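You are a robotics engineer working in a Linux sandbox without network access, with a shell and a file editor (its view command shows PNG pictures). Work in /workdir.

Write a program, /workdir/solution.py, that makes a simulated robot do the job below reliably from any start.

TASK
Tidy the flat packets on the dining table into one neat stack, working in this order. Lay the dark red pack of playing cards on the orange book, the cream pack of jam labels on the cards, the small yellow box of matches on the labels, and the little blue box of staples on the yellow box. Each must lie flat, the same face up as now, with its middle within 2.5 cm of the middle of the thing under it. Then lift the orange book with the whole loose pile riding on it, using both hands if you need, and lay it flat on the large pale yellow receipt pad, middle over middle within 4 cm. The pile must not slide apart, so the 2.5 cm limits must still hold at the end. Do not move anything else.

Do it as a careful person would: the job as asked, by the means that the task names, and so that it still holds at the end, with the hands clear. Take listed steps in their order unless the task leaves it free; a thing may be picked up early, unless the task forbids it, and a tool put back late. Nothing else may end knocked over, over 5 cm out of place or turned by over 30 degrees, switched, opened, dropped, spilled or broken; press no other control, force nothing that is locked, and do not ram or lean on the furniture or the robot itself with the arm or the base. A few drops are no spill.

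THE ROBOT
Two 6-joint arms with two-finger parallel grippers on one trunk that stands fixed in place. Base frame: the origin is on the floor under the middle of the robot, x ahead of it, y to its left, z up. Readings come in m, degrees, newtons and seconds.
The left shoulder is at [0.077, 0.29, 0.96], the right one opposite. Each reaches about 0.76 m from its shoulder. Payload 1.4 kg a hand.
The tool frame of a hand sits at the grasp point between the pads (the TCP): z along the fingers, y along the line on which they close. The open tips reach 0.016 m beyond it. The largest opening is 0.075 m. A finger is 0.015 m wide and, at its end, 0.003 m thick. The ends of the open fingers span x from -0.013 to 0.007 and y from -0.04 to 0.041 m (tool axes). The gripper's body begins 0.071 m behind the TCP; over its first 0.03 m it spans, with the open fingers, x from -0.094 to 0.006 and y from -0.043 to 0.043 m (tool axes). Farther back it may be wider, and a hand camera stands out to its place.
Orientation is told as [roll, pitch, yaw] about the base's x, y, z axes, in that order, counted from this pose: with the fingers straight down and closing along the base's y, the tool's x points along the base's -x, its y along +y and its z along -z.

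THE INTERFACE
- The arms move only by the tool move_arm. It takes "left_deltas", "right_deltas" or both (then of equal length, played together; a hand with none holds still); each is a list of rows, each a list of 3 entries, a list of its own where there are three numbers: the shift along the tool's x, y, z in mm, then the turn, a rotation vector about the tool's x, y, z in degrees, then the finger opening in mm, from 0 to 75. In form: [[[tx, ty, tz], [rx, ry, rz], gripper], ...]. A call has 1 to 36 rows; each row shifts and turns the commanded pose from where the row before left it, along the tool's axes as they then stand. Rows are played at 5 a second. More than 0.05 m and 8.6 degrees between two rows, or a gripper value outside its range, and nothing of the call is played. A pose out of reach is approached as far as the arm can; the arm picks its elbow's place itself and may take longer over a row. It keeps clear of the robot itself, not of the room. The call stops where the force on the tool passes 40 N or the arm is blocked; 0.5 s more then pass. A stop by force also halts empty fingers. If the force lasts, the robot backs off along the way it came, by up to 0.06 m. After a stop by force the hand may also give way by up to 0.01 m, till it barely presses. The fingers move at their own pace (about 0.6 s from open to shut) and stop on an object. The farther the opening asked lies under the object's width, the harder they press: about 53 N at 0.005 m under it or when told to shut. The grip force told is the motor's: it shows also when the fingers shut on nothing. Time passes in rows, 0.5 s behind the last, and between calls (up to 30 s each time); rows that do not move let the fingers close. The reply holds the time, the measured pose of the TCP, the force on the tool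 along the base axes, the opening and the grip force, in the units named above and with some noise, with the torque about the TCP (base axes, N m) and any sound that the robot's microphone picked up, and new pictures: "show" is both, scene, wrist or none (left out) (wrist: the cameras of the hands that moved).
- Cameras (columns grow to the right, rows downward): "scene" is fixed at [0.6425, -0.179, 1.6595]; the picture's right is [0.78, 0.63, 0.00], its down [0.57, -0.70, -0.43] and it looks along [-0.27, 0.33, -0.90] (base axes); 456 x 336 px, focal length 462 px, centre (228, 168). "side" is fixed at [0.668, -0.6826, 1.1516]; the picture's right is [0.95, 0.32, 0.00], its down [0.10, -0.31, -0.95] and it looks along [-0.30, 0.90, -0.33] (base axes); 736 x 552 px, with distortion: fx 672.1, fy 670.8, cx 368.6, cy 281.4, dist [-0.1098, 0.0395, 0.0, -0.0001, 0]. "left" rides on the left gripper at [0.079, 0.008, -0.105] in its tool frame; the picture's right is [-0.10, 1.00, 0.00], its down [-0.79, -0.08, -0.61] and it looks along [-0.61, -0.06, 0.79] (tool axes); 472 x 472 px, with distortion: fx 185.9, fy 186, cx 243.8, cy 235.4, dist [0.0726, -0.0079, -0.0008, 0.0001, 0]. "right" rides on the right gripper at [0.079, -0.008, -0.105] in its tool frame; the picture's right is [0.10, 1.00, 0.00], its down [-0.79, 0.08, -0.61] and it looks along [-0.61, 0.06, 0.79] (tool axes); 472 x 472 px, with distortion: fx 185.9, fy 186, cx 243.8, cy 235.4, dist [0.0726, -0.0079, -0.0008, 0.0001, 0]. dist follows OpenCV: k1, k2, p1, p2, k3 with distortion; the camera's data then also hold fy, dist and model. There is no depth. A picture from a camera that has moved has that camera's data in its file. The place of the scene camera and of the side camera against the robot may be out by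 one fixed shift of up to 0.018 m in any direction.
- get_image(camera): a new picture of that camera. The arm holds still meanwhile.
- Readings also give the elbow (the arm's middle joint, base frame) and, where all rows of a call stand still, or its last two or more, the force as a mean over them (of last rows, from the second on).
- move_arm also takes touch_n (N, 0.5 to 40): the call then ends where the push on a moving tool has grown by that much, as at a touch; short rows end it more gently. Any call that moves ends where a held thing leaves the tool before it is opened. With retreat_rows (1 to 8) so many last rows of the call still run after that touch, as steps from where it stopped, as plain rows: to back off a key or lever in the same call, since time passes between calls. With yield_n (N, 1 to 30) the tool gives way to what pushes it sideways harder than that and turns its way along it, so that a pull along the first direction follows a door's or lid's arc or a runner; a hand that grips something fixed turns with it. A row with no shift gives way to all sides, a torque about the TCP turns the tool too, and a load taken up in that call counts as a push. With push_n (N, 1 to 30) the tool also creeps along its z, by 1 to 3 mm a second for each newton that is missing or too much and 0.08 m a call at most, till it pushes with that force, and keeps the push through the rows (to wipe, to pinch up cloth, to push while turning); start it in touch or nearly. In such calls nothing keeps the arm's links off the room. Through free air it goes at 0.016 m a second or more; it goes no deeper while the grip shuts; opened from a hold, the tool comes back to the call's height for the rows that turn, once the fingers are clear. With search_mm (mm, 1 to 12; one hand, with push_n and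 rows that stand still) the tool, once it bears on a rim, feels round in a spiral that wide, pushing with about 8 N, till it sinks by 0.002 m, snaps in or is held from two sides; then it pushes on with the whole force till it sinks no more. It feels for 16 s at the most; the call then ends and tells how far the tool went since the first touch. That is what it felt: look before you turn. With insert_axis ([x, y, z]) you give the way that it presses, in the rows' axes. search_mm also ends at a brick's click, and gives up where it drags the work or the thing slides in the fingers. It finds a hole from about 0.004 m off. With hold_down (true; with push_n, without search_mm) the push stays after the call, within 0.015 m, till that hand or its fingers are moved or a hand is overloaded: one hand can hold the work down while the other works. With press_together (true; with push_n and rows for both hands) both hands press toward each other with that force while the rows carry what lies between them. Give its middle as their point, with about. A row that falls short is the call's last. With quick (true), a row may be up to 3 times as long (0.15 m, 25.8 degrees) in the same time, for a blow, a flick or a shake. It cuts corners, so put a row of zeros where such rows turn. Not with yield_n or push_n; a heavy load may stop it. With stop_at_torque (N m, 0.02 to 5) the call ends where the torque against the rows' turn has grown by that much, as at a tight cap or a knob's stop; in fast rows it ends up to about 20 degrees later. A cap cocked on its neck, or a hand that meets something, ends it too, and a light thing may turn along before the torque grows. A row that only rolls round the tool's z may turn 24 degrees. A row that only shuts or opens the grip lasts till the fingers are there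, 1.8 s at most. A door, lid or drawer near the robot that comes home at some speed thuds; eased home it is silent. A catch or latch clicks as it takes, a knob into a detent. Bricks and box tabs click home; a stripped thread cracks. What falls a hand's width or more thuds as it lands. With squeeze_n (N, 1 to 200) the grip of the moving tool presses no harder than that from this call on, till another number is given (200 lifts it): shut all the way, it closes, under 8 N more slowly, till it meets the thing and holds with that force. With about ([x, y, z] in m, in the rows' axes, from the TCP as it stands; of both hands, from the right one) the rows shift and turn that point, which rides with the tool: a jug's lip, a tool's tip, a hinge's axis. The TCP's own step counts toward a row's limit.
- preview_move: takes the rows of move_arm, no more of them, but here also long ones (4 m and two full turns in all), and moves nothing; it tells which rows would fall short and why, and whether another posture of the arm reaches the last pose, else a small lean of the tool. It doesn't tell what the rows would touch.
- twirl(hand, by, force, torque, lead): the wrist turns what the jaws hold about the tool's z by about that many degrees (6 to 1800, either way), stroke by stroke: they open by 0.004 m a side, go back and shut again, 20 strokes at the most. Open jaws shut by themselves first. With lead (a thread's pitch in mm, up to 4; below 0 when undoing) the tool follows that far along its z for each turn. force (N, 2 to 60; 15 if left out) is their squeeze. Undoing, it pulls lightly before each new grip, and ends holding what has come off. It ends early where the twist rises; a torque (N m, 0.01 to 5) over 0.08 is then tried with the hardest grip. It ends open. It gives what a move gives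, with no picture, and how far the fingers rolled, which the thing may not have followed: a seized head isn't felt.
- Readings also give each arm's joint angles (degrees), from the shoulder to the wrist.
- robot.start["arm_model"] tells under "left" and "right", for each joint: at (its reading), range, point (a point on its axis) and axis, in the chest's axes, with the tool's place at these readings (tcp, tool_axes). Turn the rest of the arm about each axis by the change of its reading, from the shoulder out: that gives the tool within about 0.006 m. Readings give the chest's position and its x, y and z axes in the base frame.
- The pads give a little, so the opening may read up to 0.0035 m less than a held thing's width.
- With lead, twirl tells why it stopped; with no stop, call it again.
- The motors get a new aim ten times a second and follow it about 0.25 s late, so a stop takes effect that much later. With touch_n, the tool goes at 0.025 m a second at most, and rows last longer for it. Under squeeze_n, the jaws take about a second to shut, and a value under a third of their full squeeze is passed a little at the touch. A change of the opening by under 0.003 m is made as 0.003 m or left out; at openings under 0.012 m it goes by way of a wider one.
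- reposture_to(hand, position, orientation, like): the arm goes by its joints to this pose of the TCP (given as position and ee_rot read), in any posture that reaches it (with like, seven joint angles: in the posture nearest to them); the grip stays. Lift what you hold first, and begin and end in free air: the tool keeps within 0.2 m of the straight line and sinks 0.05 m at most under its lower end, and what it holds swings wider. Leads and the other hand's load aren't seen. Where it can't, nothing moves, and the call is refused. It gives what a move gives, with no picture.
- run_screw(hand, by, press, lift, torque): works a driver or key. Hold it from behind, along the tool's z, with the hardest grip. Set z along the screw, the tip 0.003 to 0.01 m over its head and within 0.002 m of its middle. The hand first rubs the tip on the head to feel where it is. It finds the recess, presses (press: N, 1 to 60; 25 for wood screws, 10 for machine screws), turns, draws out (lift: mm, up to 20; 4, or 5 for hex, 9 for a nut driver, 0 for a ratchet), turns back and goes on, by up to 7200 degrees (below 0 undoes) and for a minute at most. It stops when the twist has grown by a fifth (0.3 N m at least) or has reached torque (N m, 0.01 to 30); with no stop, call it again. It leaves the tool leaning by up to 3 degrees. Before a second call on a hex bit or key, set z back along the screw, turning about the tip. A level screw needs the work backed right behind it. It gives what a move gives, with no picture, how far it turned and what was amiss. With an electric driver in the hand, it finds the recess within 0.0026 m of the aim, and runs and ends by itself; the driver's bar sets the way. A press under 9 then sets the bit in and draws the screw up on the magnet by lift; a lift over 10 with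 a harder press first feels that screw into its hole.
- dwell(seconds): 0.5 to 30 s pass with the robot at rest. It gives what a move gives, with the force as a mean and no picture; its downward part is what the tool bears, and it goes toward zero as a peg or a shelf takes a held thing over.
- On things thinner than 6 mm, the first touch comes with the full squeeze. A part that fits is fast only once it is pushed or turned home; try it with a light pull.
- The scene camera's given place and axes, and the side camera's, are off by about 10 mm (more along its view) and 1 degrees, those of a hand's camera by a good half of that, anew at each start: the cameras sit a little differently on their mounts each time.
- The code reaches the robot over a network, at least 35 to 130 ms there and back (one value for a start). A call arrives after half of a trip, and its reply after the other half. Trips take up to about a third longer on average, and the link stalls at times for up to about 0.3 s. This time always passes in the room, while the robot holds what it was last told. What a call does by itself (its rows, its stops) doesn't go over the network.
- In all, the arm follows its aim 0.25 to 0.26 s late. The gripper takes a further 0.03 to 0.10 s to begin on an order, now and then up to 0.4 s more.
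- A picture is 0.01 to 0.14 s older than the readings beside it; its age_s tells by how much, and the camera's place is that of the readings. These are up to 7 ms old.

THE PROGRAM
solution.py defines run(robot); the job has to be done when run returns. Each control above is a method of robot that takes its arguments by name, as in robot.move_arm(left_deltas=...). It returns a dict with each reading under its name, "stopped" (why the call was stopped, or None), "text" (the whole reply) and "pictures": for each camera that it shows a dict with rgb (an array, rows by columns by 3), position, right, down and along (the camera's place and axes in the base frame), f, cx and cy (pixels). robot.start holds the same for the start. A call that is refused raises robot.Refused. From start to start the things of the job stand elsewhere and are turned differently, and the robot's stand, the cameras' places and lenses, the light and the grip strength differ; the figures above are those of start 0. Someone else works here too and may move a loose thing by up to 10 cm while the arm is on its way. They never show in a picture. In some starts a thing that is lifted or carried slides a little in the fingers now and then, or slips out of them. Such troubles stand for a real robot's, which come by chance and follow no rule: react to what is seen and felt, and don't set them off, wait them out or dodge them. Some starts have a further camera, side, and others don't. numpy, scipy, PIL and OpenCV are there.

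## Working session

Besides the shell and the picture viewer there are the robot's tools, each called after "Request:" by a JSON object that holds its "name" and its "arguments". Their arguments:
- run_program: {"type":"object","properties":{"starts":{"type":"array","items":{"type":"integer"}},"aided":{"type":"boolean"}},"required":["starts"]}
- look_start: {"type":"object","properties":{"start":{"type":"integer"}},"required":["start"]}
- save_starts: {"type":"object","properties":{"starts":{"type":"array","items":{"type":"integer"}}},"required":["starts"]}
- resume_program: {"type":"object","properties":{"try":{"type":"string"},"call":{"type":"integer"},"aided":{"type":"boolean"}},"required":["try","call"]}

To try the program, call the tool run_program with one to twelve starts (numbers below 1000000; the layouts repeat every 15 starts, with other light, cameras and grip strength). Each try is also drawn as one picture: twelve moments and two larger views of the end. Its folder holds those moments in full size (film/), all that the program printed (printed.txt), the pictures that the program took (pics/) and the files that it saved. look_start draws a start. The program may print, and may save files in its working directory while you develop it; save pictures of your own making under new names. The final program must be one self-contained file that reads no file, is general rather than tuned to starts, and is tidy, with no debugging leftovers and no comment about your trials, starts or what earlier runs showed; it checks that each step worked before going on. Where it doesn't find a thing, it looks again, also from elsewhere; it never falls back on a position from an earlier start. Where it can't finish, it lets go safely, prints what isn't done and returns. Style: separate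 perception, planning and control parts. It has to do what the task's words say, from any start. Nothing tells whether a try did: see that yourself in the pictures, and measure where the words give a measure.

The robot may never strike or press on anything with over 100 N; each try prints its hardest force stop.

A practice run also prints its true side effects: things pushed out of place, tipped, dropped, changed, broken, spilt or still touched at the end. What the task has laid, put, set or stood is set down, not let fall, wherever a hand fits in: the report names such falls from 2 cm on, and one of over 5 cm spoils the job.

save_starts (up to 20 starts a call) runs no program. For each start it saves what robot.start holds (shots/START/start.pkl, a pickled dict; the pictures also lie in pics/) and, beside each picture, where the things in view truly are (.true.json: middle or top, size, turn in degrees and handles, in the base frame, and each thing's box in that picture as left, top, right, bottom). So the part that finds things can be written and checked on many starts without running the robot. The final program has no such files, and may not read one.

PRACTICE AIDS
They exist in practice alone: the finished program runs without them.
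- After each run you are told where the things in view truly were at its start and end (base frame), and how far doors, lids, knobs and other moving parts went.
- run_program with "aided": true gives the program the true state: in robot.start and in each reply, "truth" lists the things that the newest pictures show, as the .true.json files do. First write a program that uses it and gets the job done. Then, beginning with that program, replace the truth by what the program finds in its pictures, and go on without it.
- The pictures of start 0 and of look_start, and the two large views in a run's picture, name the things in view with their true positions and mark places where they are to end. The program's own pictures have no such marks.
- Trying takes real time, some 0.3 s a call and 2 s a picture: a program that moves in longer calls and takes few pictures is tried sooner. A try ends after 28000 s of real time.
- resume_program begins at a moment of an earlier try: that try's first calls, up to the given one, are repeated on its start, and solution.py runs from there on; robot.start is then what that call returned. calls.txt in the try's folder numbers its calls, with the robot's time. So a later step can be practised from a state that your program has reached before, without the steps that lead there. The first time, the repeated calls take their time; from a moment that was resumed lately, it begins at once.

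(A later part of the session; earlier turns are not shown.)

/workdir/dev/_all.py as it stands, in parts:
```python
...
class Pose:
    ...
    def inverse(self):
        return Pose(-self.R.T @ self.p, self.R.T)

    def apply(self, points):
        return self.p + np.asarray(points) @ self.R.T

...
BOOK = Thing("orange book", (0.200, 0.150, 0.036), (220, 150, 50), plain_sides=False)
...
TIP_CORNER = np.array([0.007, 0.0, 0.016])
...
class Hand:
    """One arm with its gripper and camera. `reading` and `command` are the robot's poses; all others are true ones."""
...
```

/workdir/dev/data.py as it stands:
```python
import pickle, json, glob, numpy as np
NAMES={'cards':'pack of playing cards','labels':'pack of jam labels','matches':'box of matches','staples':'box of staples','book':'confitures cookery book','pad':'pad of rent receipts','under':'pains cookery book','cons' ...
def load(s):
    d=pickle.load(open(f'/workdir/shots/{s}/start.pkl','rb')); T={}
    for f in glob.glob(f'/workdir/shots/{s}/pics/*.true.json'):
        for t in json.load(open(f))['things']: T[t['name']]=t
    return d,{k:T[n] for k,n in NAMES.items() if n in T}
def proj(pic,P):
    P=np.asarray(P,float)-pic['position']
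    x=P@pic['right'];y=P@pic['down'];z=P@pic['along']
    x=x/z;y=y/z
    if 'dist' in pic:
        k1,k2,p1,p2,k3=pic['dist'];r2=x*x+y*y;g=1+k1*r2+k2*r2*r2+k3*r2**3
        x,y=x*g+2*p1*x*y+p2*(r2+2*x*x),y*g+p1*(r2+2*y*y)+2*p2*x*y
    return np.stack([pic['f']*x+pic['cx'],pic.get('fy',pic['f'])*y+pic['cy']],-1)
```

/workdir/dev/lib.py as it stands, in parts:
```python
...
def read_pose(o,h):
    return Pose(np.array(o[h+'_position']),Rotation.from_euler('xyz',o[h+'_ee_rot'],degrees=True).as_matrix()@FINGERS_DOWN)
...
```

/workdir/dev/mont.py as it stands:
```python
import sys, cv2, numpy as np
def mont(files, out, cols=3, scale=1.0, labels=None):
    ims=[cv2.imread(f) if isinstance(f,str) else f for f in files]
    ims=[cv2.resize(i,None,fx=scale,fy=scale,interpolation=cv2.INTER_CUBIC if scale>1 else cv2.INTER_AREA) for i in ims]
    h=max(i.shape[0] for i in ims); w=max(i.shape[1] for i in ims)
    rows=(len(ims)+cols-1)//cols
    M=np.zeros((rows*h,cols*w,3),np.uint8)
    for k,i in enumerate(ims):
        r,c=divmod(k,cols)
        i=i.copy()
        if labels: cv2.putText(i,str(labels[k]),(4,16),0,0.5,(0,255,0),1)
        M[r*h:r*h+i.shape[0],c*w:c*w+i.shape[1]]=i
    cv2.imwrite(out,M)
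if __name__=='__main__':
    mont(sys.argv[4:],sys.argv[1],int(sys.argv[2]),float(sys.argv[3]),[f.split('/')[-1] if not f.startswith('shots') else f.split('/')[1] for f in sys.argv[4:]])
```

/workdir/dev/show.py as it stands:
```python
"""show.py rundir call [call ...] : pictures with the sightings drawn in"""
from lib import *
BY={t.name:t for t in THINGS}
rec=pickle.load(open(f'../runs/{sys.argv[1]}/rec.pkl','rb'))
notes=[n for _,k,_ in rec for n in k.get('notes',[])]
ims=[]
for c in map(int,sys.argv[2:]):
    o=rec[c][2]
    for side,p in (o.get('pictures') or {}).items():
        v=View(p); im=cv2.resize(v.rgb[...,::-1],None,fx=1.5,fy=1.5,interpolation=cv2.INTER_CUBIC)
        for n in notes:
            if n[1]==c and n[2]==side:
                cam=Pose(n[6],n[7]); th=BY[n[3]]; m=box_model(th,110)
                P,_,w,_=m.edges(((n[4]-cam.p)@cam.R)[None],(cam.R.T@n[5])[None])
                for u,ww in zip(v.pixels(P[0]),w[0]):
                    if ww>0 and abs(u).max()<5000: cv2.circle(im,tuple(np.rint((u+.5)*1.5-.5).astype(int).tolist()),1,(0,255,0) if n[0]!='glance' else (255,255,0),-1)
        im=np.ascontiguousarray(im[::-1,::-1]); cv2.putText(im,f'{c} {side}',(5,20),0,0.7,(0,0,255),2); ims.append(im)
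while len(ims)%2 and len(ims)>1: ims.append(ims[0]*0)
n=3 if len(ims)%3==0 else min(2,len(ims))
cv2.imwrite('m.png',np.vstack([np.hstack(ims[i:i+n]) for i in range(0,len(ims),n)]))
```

```bash
cd /workdir; grep -n "Setback" -B14 -A4 runs/012_start16/log.txt | cut -c1-250; for s in 3 22 8; do echo == $s; grep -A100 "book place" runs/012_start$s/log.txt | grep -v "  watch \[" | cut -c1-200; done
```

```text
64-[175]   sight r staples q 1.96 seen 1.00 [ 0.565 -0.094  0.877] yaw 1 tilt 0.0 err [-1.2  1.1  0.5] truetilt 0
65-[180]   sight l book q 2.02 seen 0.84 [ 0.574 -0.092  0.808] yaw 0 tilt 0.0 err [ 3.1 -1.8  0.4] truetilt 90
66-[180]   gauge [-4.693  2.687 -0.429]
67-[180]   sight l pad q 2.11 seen 1.00 [0.64  0.13  0.831] yaw -90 tilt 0.0 err [-0.3  0.5  2. ] truetilt 0
68-[180]   glance l cream q 1.96 seen 0.63 [0.637 0.13  0.806] yaw 0 tilt 0.0 err [-3.1  0.2  3.3] truetilt 90
69-[180]   glance l matches q 1.33 seen 0.68 [ 0.558 -0.094  0.86 ] yaw 0 tilt 0.0 err [-7.3 -1.7 -0.4] truetilt 0
70-[180]   glance l staples q 1.82 seen 1.00 [ 0.57  -0.097  0.874] yaw 0 tilt 0.0 err [ 4.4 -2.5 -3.2] truetilt 0
71-[180] scene book [ 0.569 -0.089  0.808] 0 [-2  1]; pad [0.64  0.13  0.829] -90 [0 0]; cream [0.637 0.13  0.803] 0 [-3  0]; binder [0.637 0.152 0.766] 0 ; lower [ 0.569 -0.06   0.77 ] 0 [-1  0]; laptop [ 0.621 -0.494  0.765] -3 ; cards [ 0.568 -0.0
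72-[180] book plan rooms -8.3811 3.9032 headings [75.0, -62.0] yaw -5.0 offset [-0.024 -0.01   0.064]
73-[186]   sight l book q 1.38 seen 0.43 [ 0.57  -0.091  0.806] yaw 0 tilt 0.0 err [-0.9 -1.5 -1.7] truetilt 90
74-[186]   gauge [-0.687  2.301  1.669]
75-[192]   sight r book q 1.73 seen 0.53 [ 0.556 -0.089  0.804] yaw 0 tilt 0.0 err [-14.5   1.4  -4.1] truetilt 90
76-[192]   gauge [12.885 -0.575  4.074]
77-[195]   sight r book q 1.28 seen 0.80 [ 0.566 -0.098  0.816] yaw 2 tilt 0.0 err [-5.4 -7.7  8. ] truetilt 90
78:[195] Setback: the orange book is not where it was.
79-[222] merits book 2.00 pad 2.13 cream 1.93 binder 1.88 lower 1.89 laptop 1.99 staples 1.84 matches 1.60 labels 1.60 cards 1.66
80-[222] scene book [ 0.569 -0.089  0.808] 0 [-2  1]; pad [0.641 0.131 0.829] -90 [1 1]; cream [0.636 0.129 0.803] 0 [-4 -1]; binder [0.636 0.155 0.766] 0 ; lower [ 0.571 -0.06   0.77 ] 0 [1 0]; laptop [ 0.622 -0.499  0.765] -3 ; cards [ 0.575 -0.097
81-[227]   sight l book q 1.99 seen 0.86 [ 0.569 -0.091  0.809] yaw 0 tilt 0.0 err [-1.6 -1.2  1.2] truetilt 90
82-[227]   gauge [-0.281  1.878 -1.229]
== 3
[290] book place [-0.024 -0.008  0.024] 0.028 [array([-0.059, -0.045,  0.001]), array([-0.065,  0.048,  0.002])]
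[291]    carry [0.619 0.126 0.871] [-0.586  0.794 -7.481] aim [0.62  0.128 0.864] [ 2.076  2.566 -8.004] [(0.0359, [24.0, 66.0, 86.0, -65.0, 45.0, 90.0]), (0.0359, [-7.0, 64.0, 94.0, -67.0, 20.0, 88.0
[292]    lower [0.449 2.155 9.131] [-0.614  0.836 -7.432] aim [0.62  0.128 0.856]
[293]    lower [0.662 2.036 1.588] [-0.588  0.793 -7.431] aim [0.62  0.128 0.848]
[294]    lower [ 0.949  2.094 -0.756] [-0.493  0.376 -7.424] aim [0.62  0.128 0.844]
[295]    lower [ 1.591  2.316 -0.874] [-0.307 -0.232 -7.416] aim [0.62  0.128 0.84 ]
[299]   bite right 0.0291 0.0054
[307]   watch r book q 1.56 seen 1.00 [0.622 0.126 0.851] yaw -7 tilt 0.3 err [ 3.6 -1.1 -2.9] truetilt 91
[307]   bite right -0.0269 0.0048
[309]   bite left 0.0254 0.0042
[317]   watch l book q 1.62 seen 1.00 [0.621 0.129 0.854] yaw -7 tilt 0.3 err [3.2 1.9 1.1] truetilt 90
[317]   bite left -0.0289 0.0
[329]   sight l book q 2.18 seen 0.84 [0.617 0.128 0.855] yaw -7 tilt 0.0 err [-1.3  1.1  2.2] truetilt 90
[329]   glance l pad q 0.95 seen 0.20 [0.644 0.13  0.829] yaw -91 tilt 0.0 err [ 4.4  0.1 -0. ] truetilt 0
[329]   glance l matches q 1.35 seen 0.68 [0.602 0.135 0.907] yaw 173 tilt 0.0 err [-13.9   4.9   1.9] truetilt 0
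[329]   sight l staples q 1.94 seen 0.85 [0.626 0.135 0.92 ] yaw -7 tilt 0.0 err [ 8.7  4.  -2.6] truetilt 0
[329] scene book [0.617 0.128 0.853] -7 [-1  1]; pad [0.642 0.132 0.829] -90 [2 2]; cream [0.638 0.131 0.803] 0 [-2  1]; binder [0.639 0.155 0.766] 0 ; lower [ 0.569 -0.057  0.77 ] 0 [-1  3]; laptop [
== 22
[247] book place [-0.022 -0.01   0.024] 0.0251 [array([-0.063, -0.048, -0.   ]), array([-0.068,  0.047,  0.001])]
[248]    carry [0.623 0.175 0.871] [-0.871  1.246 -5.012] aim [0.622 0.167 0.871] [ 1.379  0.188 -5.272] [(0.0358, [26.0, 67.0, 81.0, -60.0, 45.0, 91.0]), (0.0358, [-13.0, 64.0, 95.0, -69.0, 13.0, 88.
[249]    lower [-0.105  2.38   8.951] [-0.733  1.164 -4.962] aim [0.622 0.167 0.863]
[250]    lower [0.119 2.108 2.961] [-0.573  0.688 -5.062] aim [0.622 0.167 0.855]
[251]    lower [1.222 2.017 1.477] [-0.333 -0.115 -5.11 ] aim [0.622 0.166 0.85 ]
[255]   bite right 0.0269 -0.0009
[262]   watch r book q 1.63 seen 1.00 [0.625 0.179 0.853] yaw -5 tilt 0.8 err [ 9.3 10.7 -0.1] truetilt 90
[262]   bite right -0.0357 -0.0024
[264]   bite left 0.0315 0.0054
[275]   watch l book q 1.46 seen 1.00 [0.62  0.172 0.853] yaw -5 tilt 0.5 err [3.4 4.2 0.1] truetilt 90
[275]   bite left -0.0357 0.0036
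[287]   sight l book q 2.09 seen 0.82 [0.618 0.172 0.854] yaw -6 tilt 0.0 err [1.  3.6 1. ] truetilt 90
[287]   sight l staples q 1.76 seen 0.84 [0.616 0.178 0.922] yaw 163 tilt 0.0 err [ 5.7  5.  -0.9] truetilt 0
[287] scene book [0.618 0.172 0.853] -6 [1 4]; pad [0.645 0.183 0.829] 90 [5 3]; cream [0.639 0.182 0.803] 0 [-1  2]; binder [0.641 0.209 0.766] -0 ; lower [ 0.577 -0.006  0.77 ] -0 [7 4]; laptop [ 0.
== 8
[308] book place [-0.022 -0.01   0.024] 0.0308 [array([-0.061, -0.043,  0.   ]), array([-0.065,  0.05 ,  0.001])]
[309]    carry [0.624 0.071 0.87 ] [-0.002  0.199 -6.197] aim [0.626 0.068 0.859] [  1.884   2.509 -12.026] [(0.0358, [19.0, 62.0, 98.0, -72.0, 47.0, 91.0]), (0.0358, [-1.0, 65.0, 94.0, -64.0, 28.0, 9
[310]    carry [0.623 0.071 0.871] [ 0.083 -0.003 -6.491] aim [0.624 0.068 0.861] [  1.897   2.414 -12.383] [(0.0358, [19.0, 62.0, 98.0, -72.0, 47.0, 91.0]), (0.0358, [-1.0, 65.0, 94.0, -64.0, 28.0, 9
[311]    lower [ 0.223  0.427 11.588] [-0.156  0.207 -6.495] aim [0.624 0.068 0.853]
[312]    lower [-0.304  0.13   2.127] [-0.181  0.563 -6.557] aim [0.624 0.068 0.845]
[313]    lower [0.479 0.555 1.   ] [-0.145 -0.017 -6.537] aim [0.624 0.068 0.841]
[318]   bite right 0.0304 0.0035
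[326]   watch r book q 1.63 seen 1.00 [0.625 0.076 0.853] yaw -8 tilt 0.4 err [9.  5.8 0.5] truetilt 90
[326]   bite right -0.037 0.0004
[328]   bite left 0.0288 0.0027
[337]   watch l book q 1.43 seen 1.00 [0.621 0.072 0.852] yaw -9 tilt 0.2 err [ 5.4  2.2 -1.1] truetilt 90
[337]   bite left -0.0321 0.0041
[349]   sight l book q 1.95 seen 0.82 [0.618 0.071 0.85 ] yaw -9 tilt 0.0 err [ 1.8  0.8 -2.6] truetilt 90
[349]   glance l matches q 1.19 seen 0.67 [0.608 0.081 0.902] yaw -9 tilt 0.0 err [-9.   4.5 -3.5] truetilt 0
[349]   sight l staples q 1.87 seen 0.92 [0.623 0.081 0.919] yaw -8 tilt 0.0 err [ 6.5  2.3 -4.3] truetilt 0
[349] scene book [0.618 0.071 0.853] -9 [2 1]; pad [0.644 0.081 0.829] 90 [4 1]; cream [0.642 0.08  0.803] -0 [2 0]; binder [0.637 0.104 0.766] -0 ; lower [ 0.567 -0.107  0.77 ] 0 [-3  3]; laptop [ 0.
```

View /workdir/runs/012_start22/film.png

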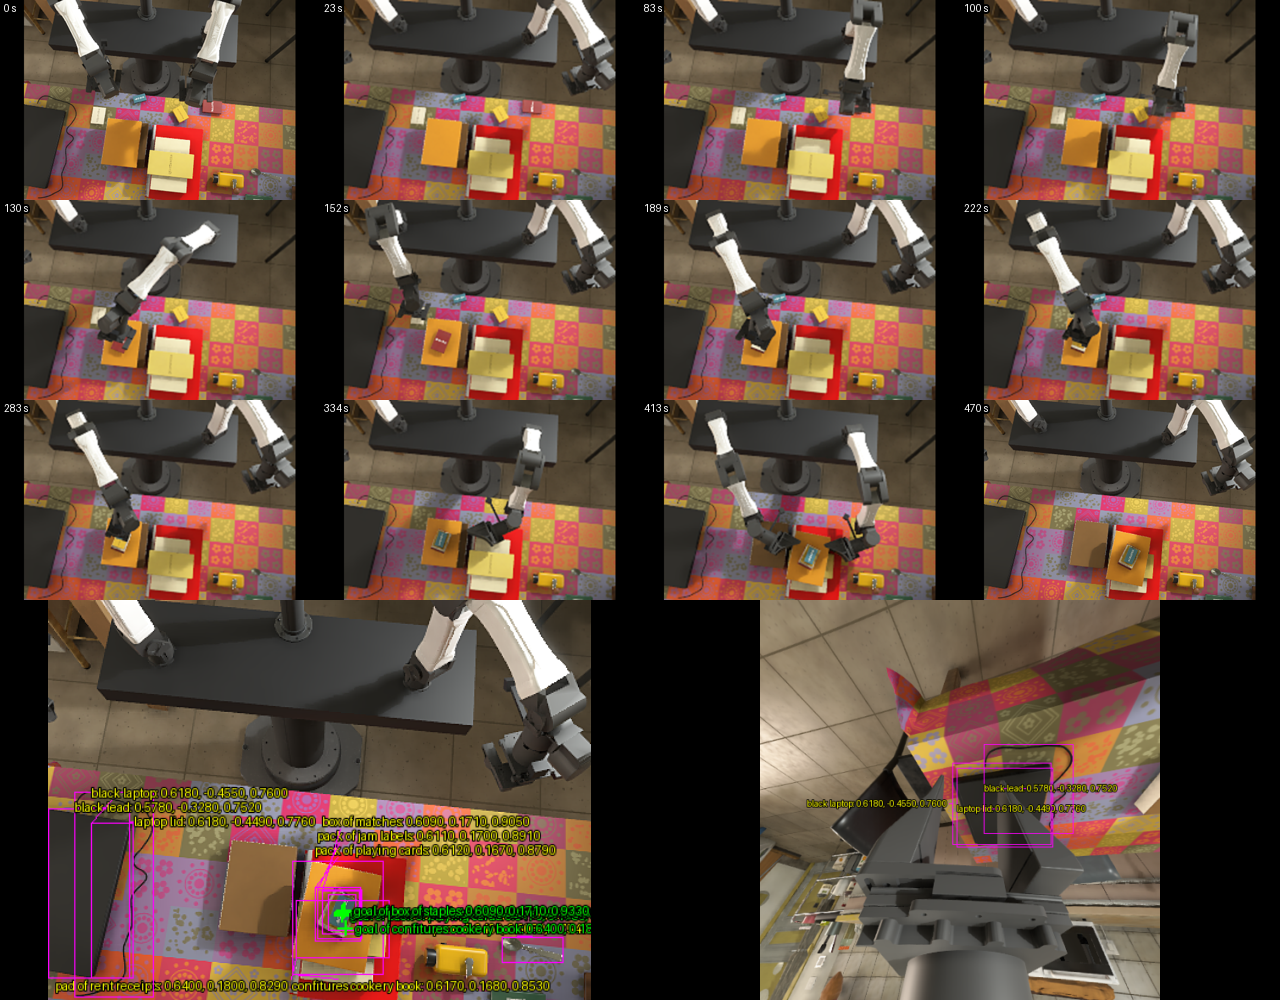

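```bash
cd /workdir/dev; export OMP_NUM_THREADS=1; grep -h "sight r book" ../runs/01[012]*/log.txt | grep -v "seen 0.[3-4]" | awk '{print}' | cut -c1-130 | tail -60 | head -0; for r in ../runs/01[012]*; do echo $r; grep -A12 "book plan" $r/log.txt | grep -E "plan|sight r book|carry" | head -5 | cut -c1-190; done; python3 show.py 012_start16 192 195 239 241
```

```text
../runs/010_start0
[187] book plan rooms -2.8164 8.9041 headings [75.0, -59.00000000000001] yaw 0.0 offset [-0.024 -0.002  0.024]
[199]   sight r book q 1.71 seen 0.59 [ 0.569 -0.044  0.808] yaw -1 tilt 0.0 err [-1.4 -3.8  0.3] truetilt 90
[201]   sight r book q 1.54 seen 0.76 [ 0.572 -0.033  0.809] yaw 0 tilt 0.0 err [1.8 7.  1.4] truetilt 90
[218]    carry [ 0.573 -0.039  0.817] [-0.989 -0.622 -0.62 ] aim [ 0.567 -0.038  0.816] [0.84  0.618 0.376] [(0.0359, [3.0, 69.0, 99.0, -76.0, 18.0, 89.0])]
[219]    carry [ 0.573 -0.039  0.82 ] [-0.682  0.123 -0.519] aim [ 0.564 -0.038  0.822] [1.398 0.976 0.991] [(0.0359, [3.0, 69.0, 99.0, -76.0, 18.0, 90.0])]
../runs/011_start16
../runs/011_start22
../runs/011_start3
[334] book plan rooms -5.6964 3.113 headings [75.0, -71.0] yaw 0.0 offset [-0.022 -0.006  0.024]
[346]   sight r book q 1.64 seen 0.59 [ 0.572 -0.089  0.806] yaw 0 tilt 0.0 err [ 2.3  0.5 -1.9] truetilt 90
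[351]   sight r book q 1.56 seen 0.76 [ 0.573 -0.086  0.809] yaw 1 tilt 0.0 err [3.3 3.9 1.4] truetilt 90
[371]    carry [ 0.576 -0.091  0.824] [-1.074 -1.348  0.307] aim [ 0.571 -0.09   0.818] [1.217 0.611 0.38 ] [(0.0359, [-3.0, 67.0, 100.0, -77.0, 10.0, 85.0])]
[373]    carry [ 0.581 -0.091  0.851] [-0.56   0.378 -0.009] aim [ 0.582 -0.089  0.854] [1.807 1.061 0.378] [(0.0359, [-3.0, 63.0, 101.0, -74.0, 10.0, 88.0])]
../runs/011_start5
[249] book plan rooms 1.9536 8.6452 headings [75.0, -62.0] yaw 0.0 offset [-0.022 -0.006  0.024]
[261]   sight r book q 1.65 seen 0.61 [ 0.568 -0.042  0.807] yaw -1 tilt 0.0 err [-2.2 -2.  -1.2] truetilt 90
[263]   sight r book q 1.56 seen 0.76 [ 0.569 -0.027  0.81 ] yaw 1 tilt 0.0 err [-0.5 13.5  1.9] truetilt 90
[282]    carry [ 0.571 -0.035  0.82 ] [-1.034 -1.398 -0.379] aim [ 0.563 -0.035  0.814] [0.962 1.525 2.249] [(0.036, [4.0, 71.0, 94.0, -71.0, 19.0, 86.0])]
[283]    carry [ 0.566 -0.034  0.821] [-0.397 -0.035  0.651] aim [ 0.559 -0.035  0.817] [1.586 2.371 3.085] [(0.036, [4.0, 71.0, 94.0, -72.0, 18.0, 88.0])]
../runs/012_start16
[180] book plan rooms -8.3811 3.9032 headings [75.0, -62.0] yaw -5.0 offset [-0.024 -0.01   0.064]
[192]   sight r book q 1.73 seen 0.53 [ 0.556 -0.089  0.804] yaw 0 tilt 0.0 err [-14.5   1.4  -4.1] truetilt 90
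[195]   sight r book q 1.28 seen 0.80 [ 0.566 -0.098  0.816] yaw 2 tilt 0.0 err [-5.4 -7.7  8. ] truetilt 90
[227] book plan rooms -8.843 4.8456 headings [75.0, -62.0] yaw -5.0 offset [-0.024 -0.01   0.064]
[239]   sight r book q 1.58 seen 0.53 [ 0.556 -0.09   0.804] yaw 0 tilt 0.0 err [-15.5  -0.1  -3.6] truetilt 90
../runs/012_start22
[192] book plan rooms -5.8749 4.1622 headings [75.0, -59.00000000000001] yaw -5.0 offset [-0.024 -0.01   0.064]
[204]   sight r book q 1.77 seen 0.61 [ 0.574 -0.038  0.806] yaw -1 tilt 0.0 err [ 3.5  2.  -2.1] truetilt 90
[206]   sight r book q 1.46 seen 0.80 [ 0.574 -0.027  0.81 ] yaw 1 tilt 0.0 err [ 4.1 12.9  1.6] truetilt 90
[222]    carry [ 0.574 -0.038  0.817] [-1.466 -0.733 -0.542] aim [ 0.569 -0.037  0.817] [0.838 0.616 0.358] [(0.0358, [2.0, 67.0, 103.0, -79.0, 15.0, 86.0])]
[223]    carry [ 0.573 -0.038  0.821] [-0.984  0.082 -0.351] aim [ 0.567 -0.036  0.823] [1.687 1.04  0.688] [(0.0358, [2.0, 67.0, 103.0, -80.0, 14.0, 87.0])]
../runs/012_start3
[228] book plan rooms -5.4024 3.0101 headings [75.0, -56.0] yaw -7.0 offset [-0.022 -0.006  0.064]
[241]   sight r book q 1.64 seen 0.59 [ 0.57  -0.086  0.806] yaw 0 tilt 0.0 err [ 0.3  3.6 -2.2] truetilt 90
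[246]   sight r book q 1.49 seen 0.80 [ 0.572 -0.082  0.809] yaw 1 tilt 0.0 err [1.6 7.6 1.4] truetilt 90
[265]    carry [ 0.575 -0.089  0.827] [-0.962 -1.548 -0.102] aim [ 0.568 -0.088  0.817] [ 1.338  0.698 -0.499] [(0.0359, [-3.0, 67.0, 101.0, -79.0, 11.0, 86.0])]
[266]    carry [ 0.57  -0.088  0.824] [-0.581 -0.512 -0.009] aim [ 0.563 -0.087  0.813] [ 1.896  1.606 -0.472] [(0.0359, [-3.0, 68.0, 102.0, -80.0, 11.0, 88.0])]
../runs/012_start8
[245] book plan rooms -2.8502 -2.428 headings [73.5, -53.0] yaw -7.0 offset [-0.02  -0.006  0.064]
[256]   sight r book q 1.85 seen 0.74 [ 0.579 -0.127  0.801] yaw 0 tilt 0.0 err [ 8.6 12.7 -7.1] truetilt 90
[261]   sight r book q 1.49 seen 0.76 [ 0.572 -0.134  0.809] yaw 1 tilt 0.0 err [1.9 5.6 1. ] truetilt 90
[281]    carry [ 0.581 -0.14   0.827] [-0.764 -1.824 -3.55 ] aim [ 0.567 -0.133  0.816] [2.642 0.668 2.802] [(0.0358, [-9.0, 68.0, 101.0, -80.0, 9.0, 88.0])]
[282]    carry [ 0.568 -0.137  0.817] [-0.724 -0.056 -2.551] aim [ 0.557 -0.13   0.812] [3.153 1.89  5.052] [(0.0358, [-9.0, 68.0, 104.0, -79.0, 8.0, 86.0])]
```

View /workdir/dev/m.png

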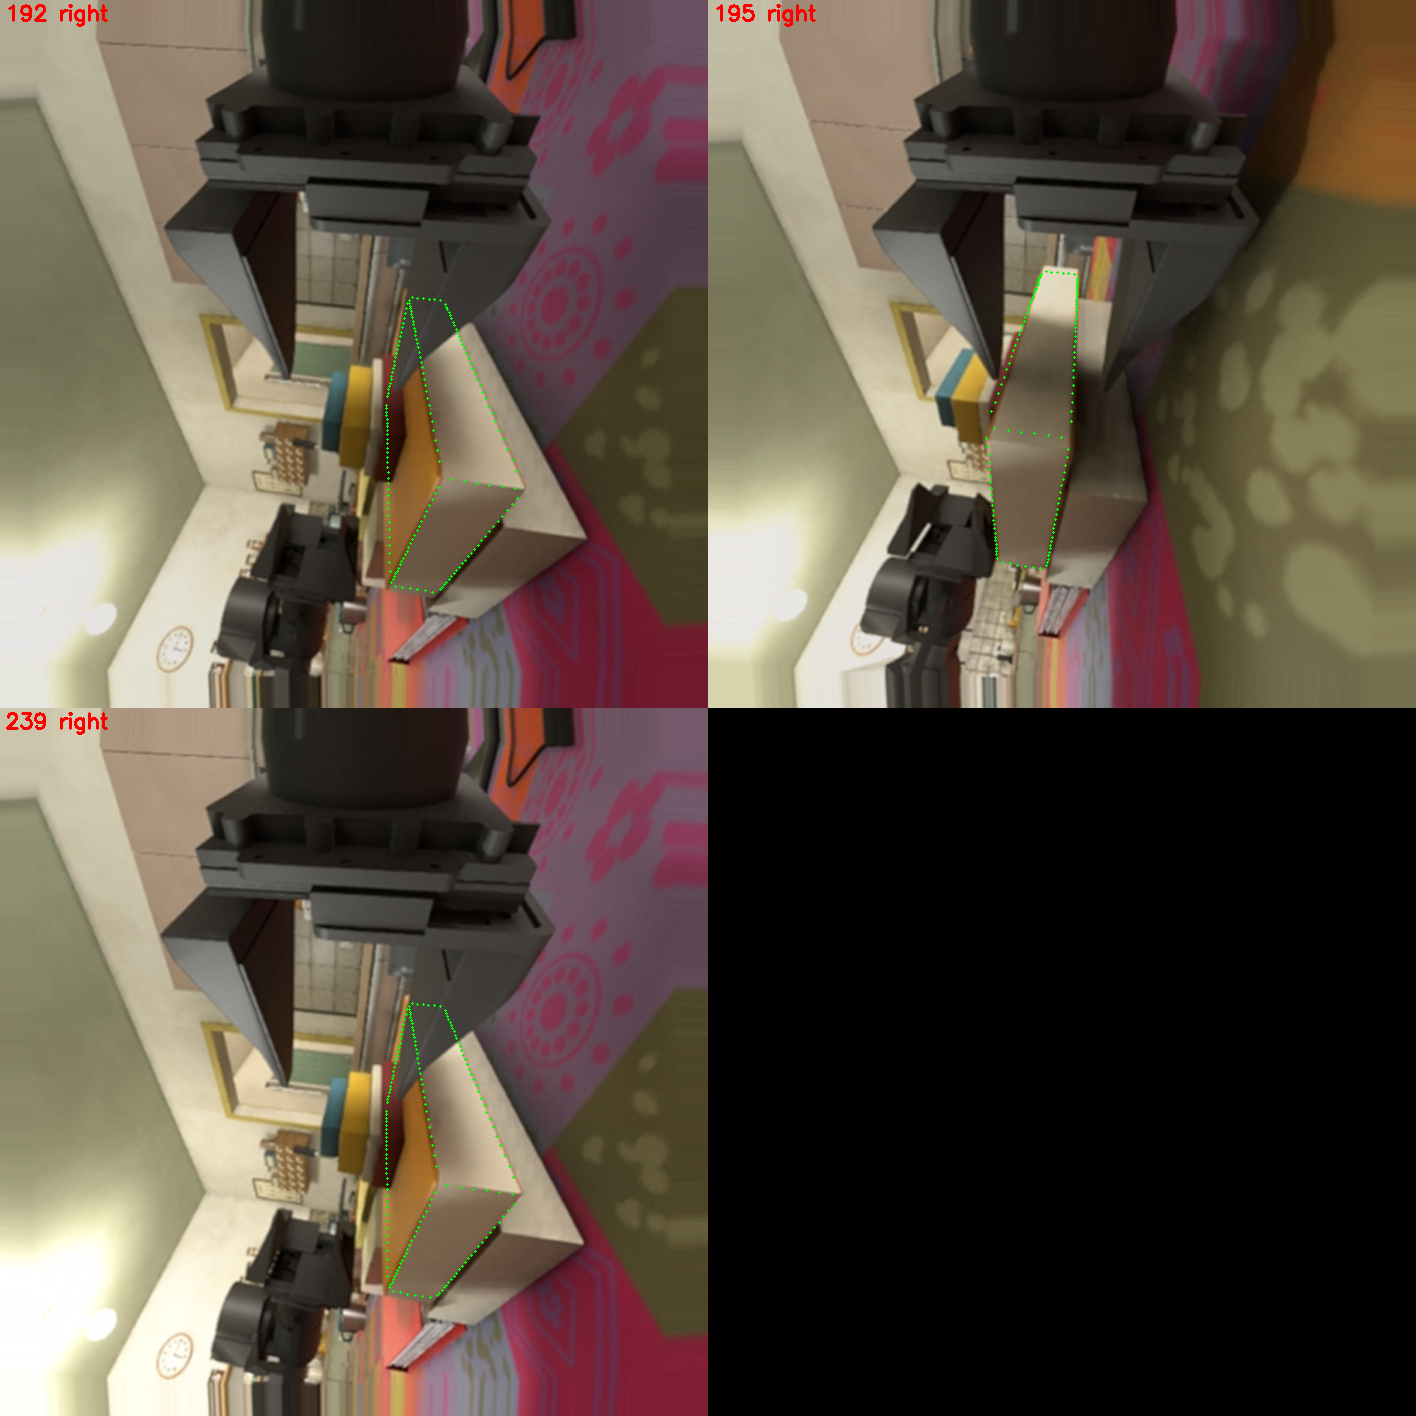

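```bash
cd /workdir/dev; export OMP_NUM_THREADS=1
cat > g2.py <<'E'
from lib import *
for r in sys.argv[1:]:
    rec=pickle.load(open(f'../runs/{r}/rec.pkl','rb'))
    class R: start=rec[0][2]
    H=Hand(R,'right'); notes=[n for _,k,_ in rec for n in k.get('notes',[])]
    close=[i for i,(n,k,o) in enumerate(rec) if k.get('squeeze_n')==200 and 'right_deltas' in k][0]
    gs=[n for n in notes if n[0]=='sight' and n[2]=='right' and n[3]==BOOK.name and n[1]<close][-2:]
    line=r
    for n in gs:
        o=rec[n[1]][2]; T={t['name']:t for t in o['truth']}; c=np.array(T["confitures cookery book"]['centre'])
        tool=Pose(n[6],n[7])*H.mount.inverse(); tool=Pose(tool.p-n[4],tool.R)   # relative to the book's middle
        rd=read_pose(o,'right'); rc=read_pose(rec[close-1][2],'right')
        tip=(Pose(tool.p+rc.p-rd.p,rc.R@rd.R.T@tool.R)).apply(TIP_CORNER)
        line+=f" | q {n[8]:.2f} tip at stop {(1000*tip).round(1)}"
    T={t['name']:t for t in rec[close-1][2].get('truth') or []}
    w=[n for n in notes if n[0]=='watch' and n[2]=='right' and n[1]>close][0]
    tool=Pose(w[4],w[5]).inverse()*Pose(w[6],w[7])*H.mount.inverse()
    print(line,'| held',(1000*tool.apply(TIP_CORNER)).round(1), 'F',rec[close-2][2]['right_ft_force'])
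E
python3 g2.py 010_start0 011_start3 011_start5 012_start3 012_start16 012_start22 012_start8
```

```text
010_start0 | q 1.71 tip at stop [-62.  -43.6   1.7] | q 1.54 tip at stop [-63.3 -50.5   0.6] | held [-63.7 -46.2  -0.1] F [-5.1, -3.4, 4.3]
011_start3 | q 1.64 tip at stop [-61.3 -47.7   3.4] | q 1.56 tip at stop [-63.2 -51.7   1.3] | held [-59.1 -45.2   0.5] F [-3.4, -2.7, 3.6]
011_start5 | q 1.65 tip at stop [-61.  -43.8   4.2] | q 1.56 tip at stop [-63.3 -54.1   2.5] | held [-62.7 -44.1   0.1] F [-2.9, -4.4, 4.4]
012_start3 | q 1.64 tip at stop [-60.7 -47.4   3.3] | q 1.49 tip at stop [-63.3 -53.    1.4] | held [-60.9 -46.    0.3] F [-3.3, -2.7, 4.5]
012_start16 | q 1.58 tip at stop [-65.6 -56.    9.1] | q 1.38 tip at stop [-64.1 -49.1   3. ] | held [-61.9 -45.4  -0.5] F [-5.9, -3.4, 4.1]
012_start22 | q 1.77 tip at stop [-61.8 -42.4   2.3] | q 1.46 tip at stop [-63.9 -53.7   0.6] | held [-62.8 -47.9  -0.4] F [-5.0, -3.6, 3.0]
012_start8 | q 1.85 tip at stop [-69.7 -55.7   7.3] | q 1.49 tip at stop [-62.9 -51.3   0.1] | held [-58.5 -46.2  -0.6] F [-5.1, -2.0, 2.4]
```

```bash
cd /workdir; for s in 16 8; do echo == $s; tac runs/012_start$s/log.txt | sed '/book plan/q' | tac | sed '/book place/q' | grep -v "  watch \[" | cut -c1-220; done; grep -h -E "in hand|gauge" runs/012_start*/log.txt | awk '{print}' | python3 -c "
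import sys,re,numpy as np
for l in sys.stdin:
    v=np.array([float(x) for x in re.findall(r'\[([^\]]*)\]',l)[1].split()])
    if np.linalg.norm(v)>7: print(l.strip())"
```

```text
== 16
[227] book plan rooms -8.843 4.8456 headings [75.0, -62.0] yaw -5.0 offset [-0.024 -0.01   0.064]
[233]   sight l book q 1.48 seen 0.46 [ 0.57  -0.091  0.807] yaw 0 tilt 0.0 err [-1.4 -0.7 -1.4] truetilt 90
[233]   gauge [-0.548  1.377  1.442]
[239]   sight r book q 1.58 seen 0.53 [ 0.556 -0.09   0.804] yaw 0 tilt 0.0 err [-15.5  -0.1  -3.6] truetilt 90
[239]   gauge [13.557  0.831  3.553]
[242]   sight r book q 1.38 seen 0.80 [ 0.565 -0.095  0.814] yaw 1 tilt 0.0 err [-5.8 -5.1  6.3] truetilt 90
[242]   gauge [ 3.864  5.757 -6.25 ]
[262]    carry [ 0.572 -0.088  0.822] [-1.003 -0.71   0.469] aim [ 0.569 -0.089  0.819] [ 1.215  0.42  -0.175] [(0.036, [-3.0, 66.0, 104.0, -81.0, 13.0, 87.0])]
[263]   watch l book q 1.45 seen 0.75 [ 0.573 -0.088  0.823] yaw 1 tilt 1.7 err [ 0.5 -1.1  0.2] truetilt 90
[264]    carry [ 0.58  -0.088  0.853] [-0.721 -0.904  0.398] aim [ 0.576 -0.09   0.854] [ 2.     1.009 -0.756] [(0.036, [-3.0, 62.0, 105.0, -81.0, 13.0, 91.0])]
[265]   watch l book q 1.37 seen 0.91 [ 0.577 -0.086  0.853] yaw 1 tilt 0.4 err [-1.   0.6  1.5] truetilt 90
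[266]    carry [ 0.582 -0.087  0.874] [0.414 0.098 0.743] aim [ 0.582 -0.091  0.874] [ 1.982  1.014 -0.788] [(0.036, [-3.0, 59.0, 105.0, -78.0, 13.0, 91.0])]
[267]    carry [ 0.586 -0.089  0.89 ] [0.515 1.015 0.728] aim [ 0.59  -0.093  0.893] [ 1.813  0.968 -1.037] [(0.036, [-3.0, 56.0, 105.0, -74.0, 13.0, 91.0])]
[268]   watch l book q 1.72 seen 1.00 [ 0.584 -0.087  0.89 ] yaw 0 tilt 1.7 err [-3.   0.3  1.8] truetilt 89
[271]   watch l book q 1.65 seen 1.00 [ 0.583 -0.089  0.89 ] yaw 0 tilt 1.7 err [-4.  -2.1  0.6] truetilt 89
[277]   watch r book q 1.48 seen 0.80 [ 0.583 -0.091  0.894] yaw 2 tilt 1.1 err [-4.5 -2.6  2.5] truetilt 89
[278]    carry [ 0.589 -0.059  0.894] [0.452 1.093 0.827] aim [ 0.595 -0.058  0.893] [ 1.78   0.87  -1.608] [(0.036, [1.0, 56.0, 104.0, -73.0, 18.0, 90.0]), (0.036, [16.0, 54.0, 110.0, -76.0, 42.0, 93.0])]
[279]    carry [ 0.593 -0.02   0.894] [ 0.386  1.217 -0.123] aim [ 0.601 -0.019  0.893] [ 1.682  0.642 -2.367] [(0.036, [6.0, 56.0, 104.0, -72.0, 24.0, 90.0]), (0.036, [11.0, 54.0, 110.0, -77.0, 36.0, 93.0])]
[280]    carry [0.601 0.015 0.902] [ 0.285 -0.408 -0.905] aim [0.609 0.016 0.892] [ 1.579  0.232 -3.248] [(0.036, [11.0, 56.0, 101.0, -70.0, 29.0, 90.0]), (0.036, [6.0, 54.0, 108.0, -77.0, 30.0, 93.0])]
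[281]    carry [0.606 0.05  0.894] [ 0.369  0.041 -2.059] aim [0.614 0.051 0.883] [ 1.486  0.67  -4.368] [(0.036, [15.0, 59.0, 97.0, -69.0, 35.0, 90.0]), (0.036, [1.0, 57.0, 105.0, -77.0, 24.0, 94.0])]
[282]    carry [0.61  0.085 0.896] [ 0.45   0.205 -3.365] aim [0.619 0.086 0.882] [ 1.313  0.735 -5.443] [(0.036, [19.0, 59.0, 94.0, -67.0, 41.0, 90.0]), (0.036, [-4.0, 58.0, 102.0, -75.0, 18.0, 94.0])]
[283]    carry [0.617 0.121 0.891] [ 0.251  0.899 -4.376] aim [0.626 0.122 0.878] [ 1.06   0.605 -6.387] [(0.036, [23.0, 62.0, 88.0, -64.0, 46.0, 91.0]), (0.036, [-8.0, 61.0, 97.0, -73.0, 13.0, 95.0])]
[284]   watch l book q 1.69 seen 0.85 [0.622 0.12  0.888] yaw -6 tilt 1.3 err [-0.3  0.4  0.9] truetilt 89
[285]   sight r pad q 1.42 seen 0.52 [0.639 0.137 0.831] yaw -90 tilt 0.0 err [-1.1  7.2  2.4] truetilt 0
[285]   gauge [ 1.954 -6.849 -2.356]
[285]   watch r book q 1.48 seen 0.83 [0.623 0.118 0.887] yaw -6 tilt 0.8 err [ 0.9 -2.3  0.1] truetilt 89
[285] book place [-0.024 -0.008  0.024] 0.0255 [array([-0.061, -0.048, -0.   ]), array([-0.069,  0.053,  0.001])]
== 8
[245] book plan rooms -2.8502 -2.428 headings [73.5, -53.0] yaw -7.0 offset [-0.02  -0.006  0.064]
[251]   sight l book q 1.64 seen 0.52 [ 0.575 -0.141  0.806] yaw 0 tilt 0.0 err [ 5.5 -0.8 -2.4] truetilt 90
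[251]   gauge [-5.116  3.363  2.419]
[256]   sight r book q 1.85 seen 0.74 [ 0.579 -0.127  0.801] yaw 0 tilt 0.0 err [ 8.6 12.7 -7.1] truetilt 90
[256]   gauge [ -8.224 -10.134   7.147]
[261]   sight r book q 1.49 seen 0.76 [ 0.572 -0.134  0.809] yaw 1 tilt 0.0 err [1.9 5.6 1. ] truetilt 90
[261]   gauge [-1.562 -2.995 -1.031]
[281]    carry [ 0.581 -0.14   0.827] [-0.764 -1.824 -3.55 ] aim [ 0.567 -0.133  0.816] [2.642 0.668 2.802] [(0.0358, [-9.0, 68.0, 101.0, -80.0, 9.0, 88.0])]
[282]    carry [ 0.568 -0.137  0.817] [-0.724 -0.056 -2.551] aim [ 0.557 -0.13   0.812] [3.153 1.89  5.052] [(0.0358, [-9.0, 68.0, 104.0, -79.0, 8.0, 86.0])]
[283]   watch l book q 1.35 seen 0.67 [ 0.569 -0.134  0.814] yaw 3 tilt 1.4 err [ 7.2  0.2 -1. ] truetilt 89
[284]    carry [ 0.572 -0.134  0.826] [-0.08   1.141  2.942] aim [ 0.562 -0.132  0.833] [3.493 2.121 4.192] [(0.0358, [-9.0, 66.0, 104.0, -79.0, 8.0, 90.0])]
[285]    carry [ 0.578 -0.135  0.854] [ 0.21  -0.022  3.325] aim [ 0.568 -0.135  0.862] [3.551 1.338 2.324] [(0.0358, [-9.0, 63.0, 104.0, -80.0, 8.0, 93.0])]
[286]    carry [ 0.577 -0.135  0.859] [ 0.153 -0.849  3.426] aim [ 0.57  -0.137  0.863] [3.442 1.289 0.178] [(0.0358, [-9.0, 63.0, 104.0, -82.0, 8.0, 94.0])]
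[287]    carry [ 0.573 -0.134  0.857] [-0.245 -1.241  3.133] aim [ 0.572 -0.139  0.86 ] [ 3.369  1.766 -2.061] [(0.0358, [-9.0, 62.0, 106.0, -81.0, 8.0, 92.0])]
[288]   watch l book q 1.27 seen 0.76 [ 0.573 -0.135  0.852] yaw 4 tilt 4.1 err [ 9.  -1.1 -4.7] truetilt 89
[289]    carry [ 0.581 -0.137  0.876] [3.014 0.205 3.557] aim [ 0.581 -0.14   0.88 ] [ 2.123  1.511 -3.487] [(0.0358, [-9.0, 56.0, 107.0, -72.0, 9.0, 86.0])]
[290]    carry [ 0.592 -0.138  0.895] [ 1.677 -0.308  1.273] aim [ 0.59  -0.14   0.897] [ 0.184  1.273 -5.866] [(0.0358, [-9.0, 51.0, 108.0, -63.0, 12.0, 82.0])]
[291]    carry [ 0.59  -0.138  0.893] [ 0.497 -0.279  0.468] aim [ 0.589 -0.14   0.895] [-0.826  1.406 -6.668] [(0.0358, [-9.0, 49.0, 110.0, -59.0, 13.0, 77.0])]
[292]   watch l book q 1.51 seen 0.86 [ 0.585 -0.135  0.896] yaw -2 tilt 1.4 err [ 2.5  2.  -0.6] truetilt 90
[294]   watch l book q 1.61 seen 0.91 [ 0.583 -0.137  0.899] yaw -2 tilt 3.4 err [1.3 0.2 2.3] truetilt 90
[300]   watch r book q 1.46 seen 0.80 [ 0.586 -0.132  0.9  ] yaw -2 tilt 3.4 err [4. 5. 2.] truetilt 90
[301]    carry [ 0.593 -0.1    0.902] [-3.419 -0.025 -2.612] aim [ 0.596 -0.106  0.894] [-0.539  1.385 -7.098] [(0.0358, [-4.0, 49.0, 110.0, -62.0, 19.0, 80.0]), (0.0358, [22.0, 60.0, 101.0, -71.0, 57.0, 96.0])]
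[302]    carry [ 0.598 -0.064  0.897] [-2.574 -0.002 -3.358] aim [ 0.601 -0.069  0.89 ] [ 0.108  1.516 -7.596] [(0.0358, [0.0, 51.0, 110.0, -68.0, 24.0, 84.0]), (0.0358, [18.0, 60.0, 102.0, -71.0, 51.0, 95.0])]
[303]    carry [ 0.604 -0.028  0.897] [-1.954 -0.084 -3.749] aim [ 0.608 -0.034  0.89 ] [ 0.592  1.599 -8.15 ] [(0.0358, [5.0, 52.0, 108.0, -69.0, 29.0, 86.0]), (0.0358, [13.0, 59.0, 103.0, -71.0, 46.0, 95.0])]
[304]    carry [0.61  0.006 0.897] [-1.366 -0.001 -4.641] aim [ 0.615 -0.     0.888] [ 1.077  1.7   -9.017] [(0.0358, [10.0, 54.0, 106.0, -70.0, 35.0, 88.0]), (0.0358, [8.0, 59.0, 102.0, -70.0, 40.0, 94.0])]
[305]    carry [0.618 0.04  0.896] [-0.366 -0.163 -5.377] aim [0.622 0.034 0.886] [ 1.55   1.728 -9.867] [(0.0358, [14.0, 56.0, 102.0, -70.0, 40.0, 89.0]), (0.0358, [4.0, 60.0, 100.0, -67.0, 35.0, 93.0])]
[306]    carry [0.623 0.075 0.898] [ 0.131 -0.574 -6.503] aim [0.628 0.068 0.883] [  1.773   1.815 -10.797] [(0.0358, [18.0, 58.0, 98.0, -69.0, 45.0, 90.0]), (0.0358, [-1.0, 60.0, 97.0, -65.0, 30.0, 93.0])]
[307]   watch l book q 1.47 seen 0.83 [0.624 0.069 0.898] yaw -8 tilt 0.7 err [4.7 0.4 0.5] truetilt 91
[308]   sight r pad q 1.76 seen 0.73 [0.645 0.081 0.831] yaw 90 tilt 0.0 err [4.8 1.2 2.2] truetilt 0
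[308]   gauge [-1.068 -0.435 -2.193]
[308]   watch r book q 1.41 seen 0.80 [0.624 0.071 0.897] yaw -5 tilt 1.2 err [5.2 1.8 0.1] truetilt 91
[308] book place [-0.022 -0.01   0.024] 0.0308 [array([-0.061, -0.043,  0.   ]), array([-0.065,  0.05 ,  0.001])]
[22]   gauge [-4.41  -8.967  3.822]
[41]   gauge [-4.265  6.42   3.202]
[95]   gauge [10.294 -2.312 -6.067]
[137]   gauge [-12.771   0.16   -2.548]
[160]   gauge [-5.05   3.786  3.524]
[192]   gauge [12.885 -0.575  4.074]
[239]   gauge [13.557  0.831  3.553]
[242]   gauge [ 3.864  5.757 -6.25 ]
[285]   gauge [ 1.954 -6.849 -2.356]
[151]   gauge [ 4.324 -5.557  5.806]
[206]   gauge [ -1.966 -10.463  -1.561]
[228]   gauge [-7.235 -3.042 -2.461]
[121]   gauge [12.82  -1.131 -3.535]
[125]   gauge [-3.211  3.91   5.613]
[146]   gauge [11.007 -1.319  2.823]
[163]   gauge [-14.516   5.586  -2.226]
[205]   gauge [ 6.685 -0.674  4.119]
[245]   gauge [-4.493 -2.013 -7.293]
[256]   gauge [ -8.224 -10.134   7.147]
```

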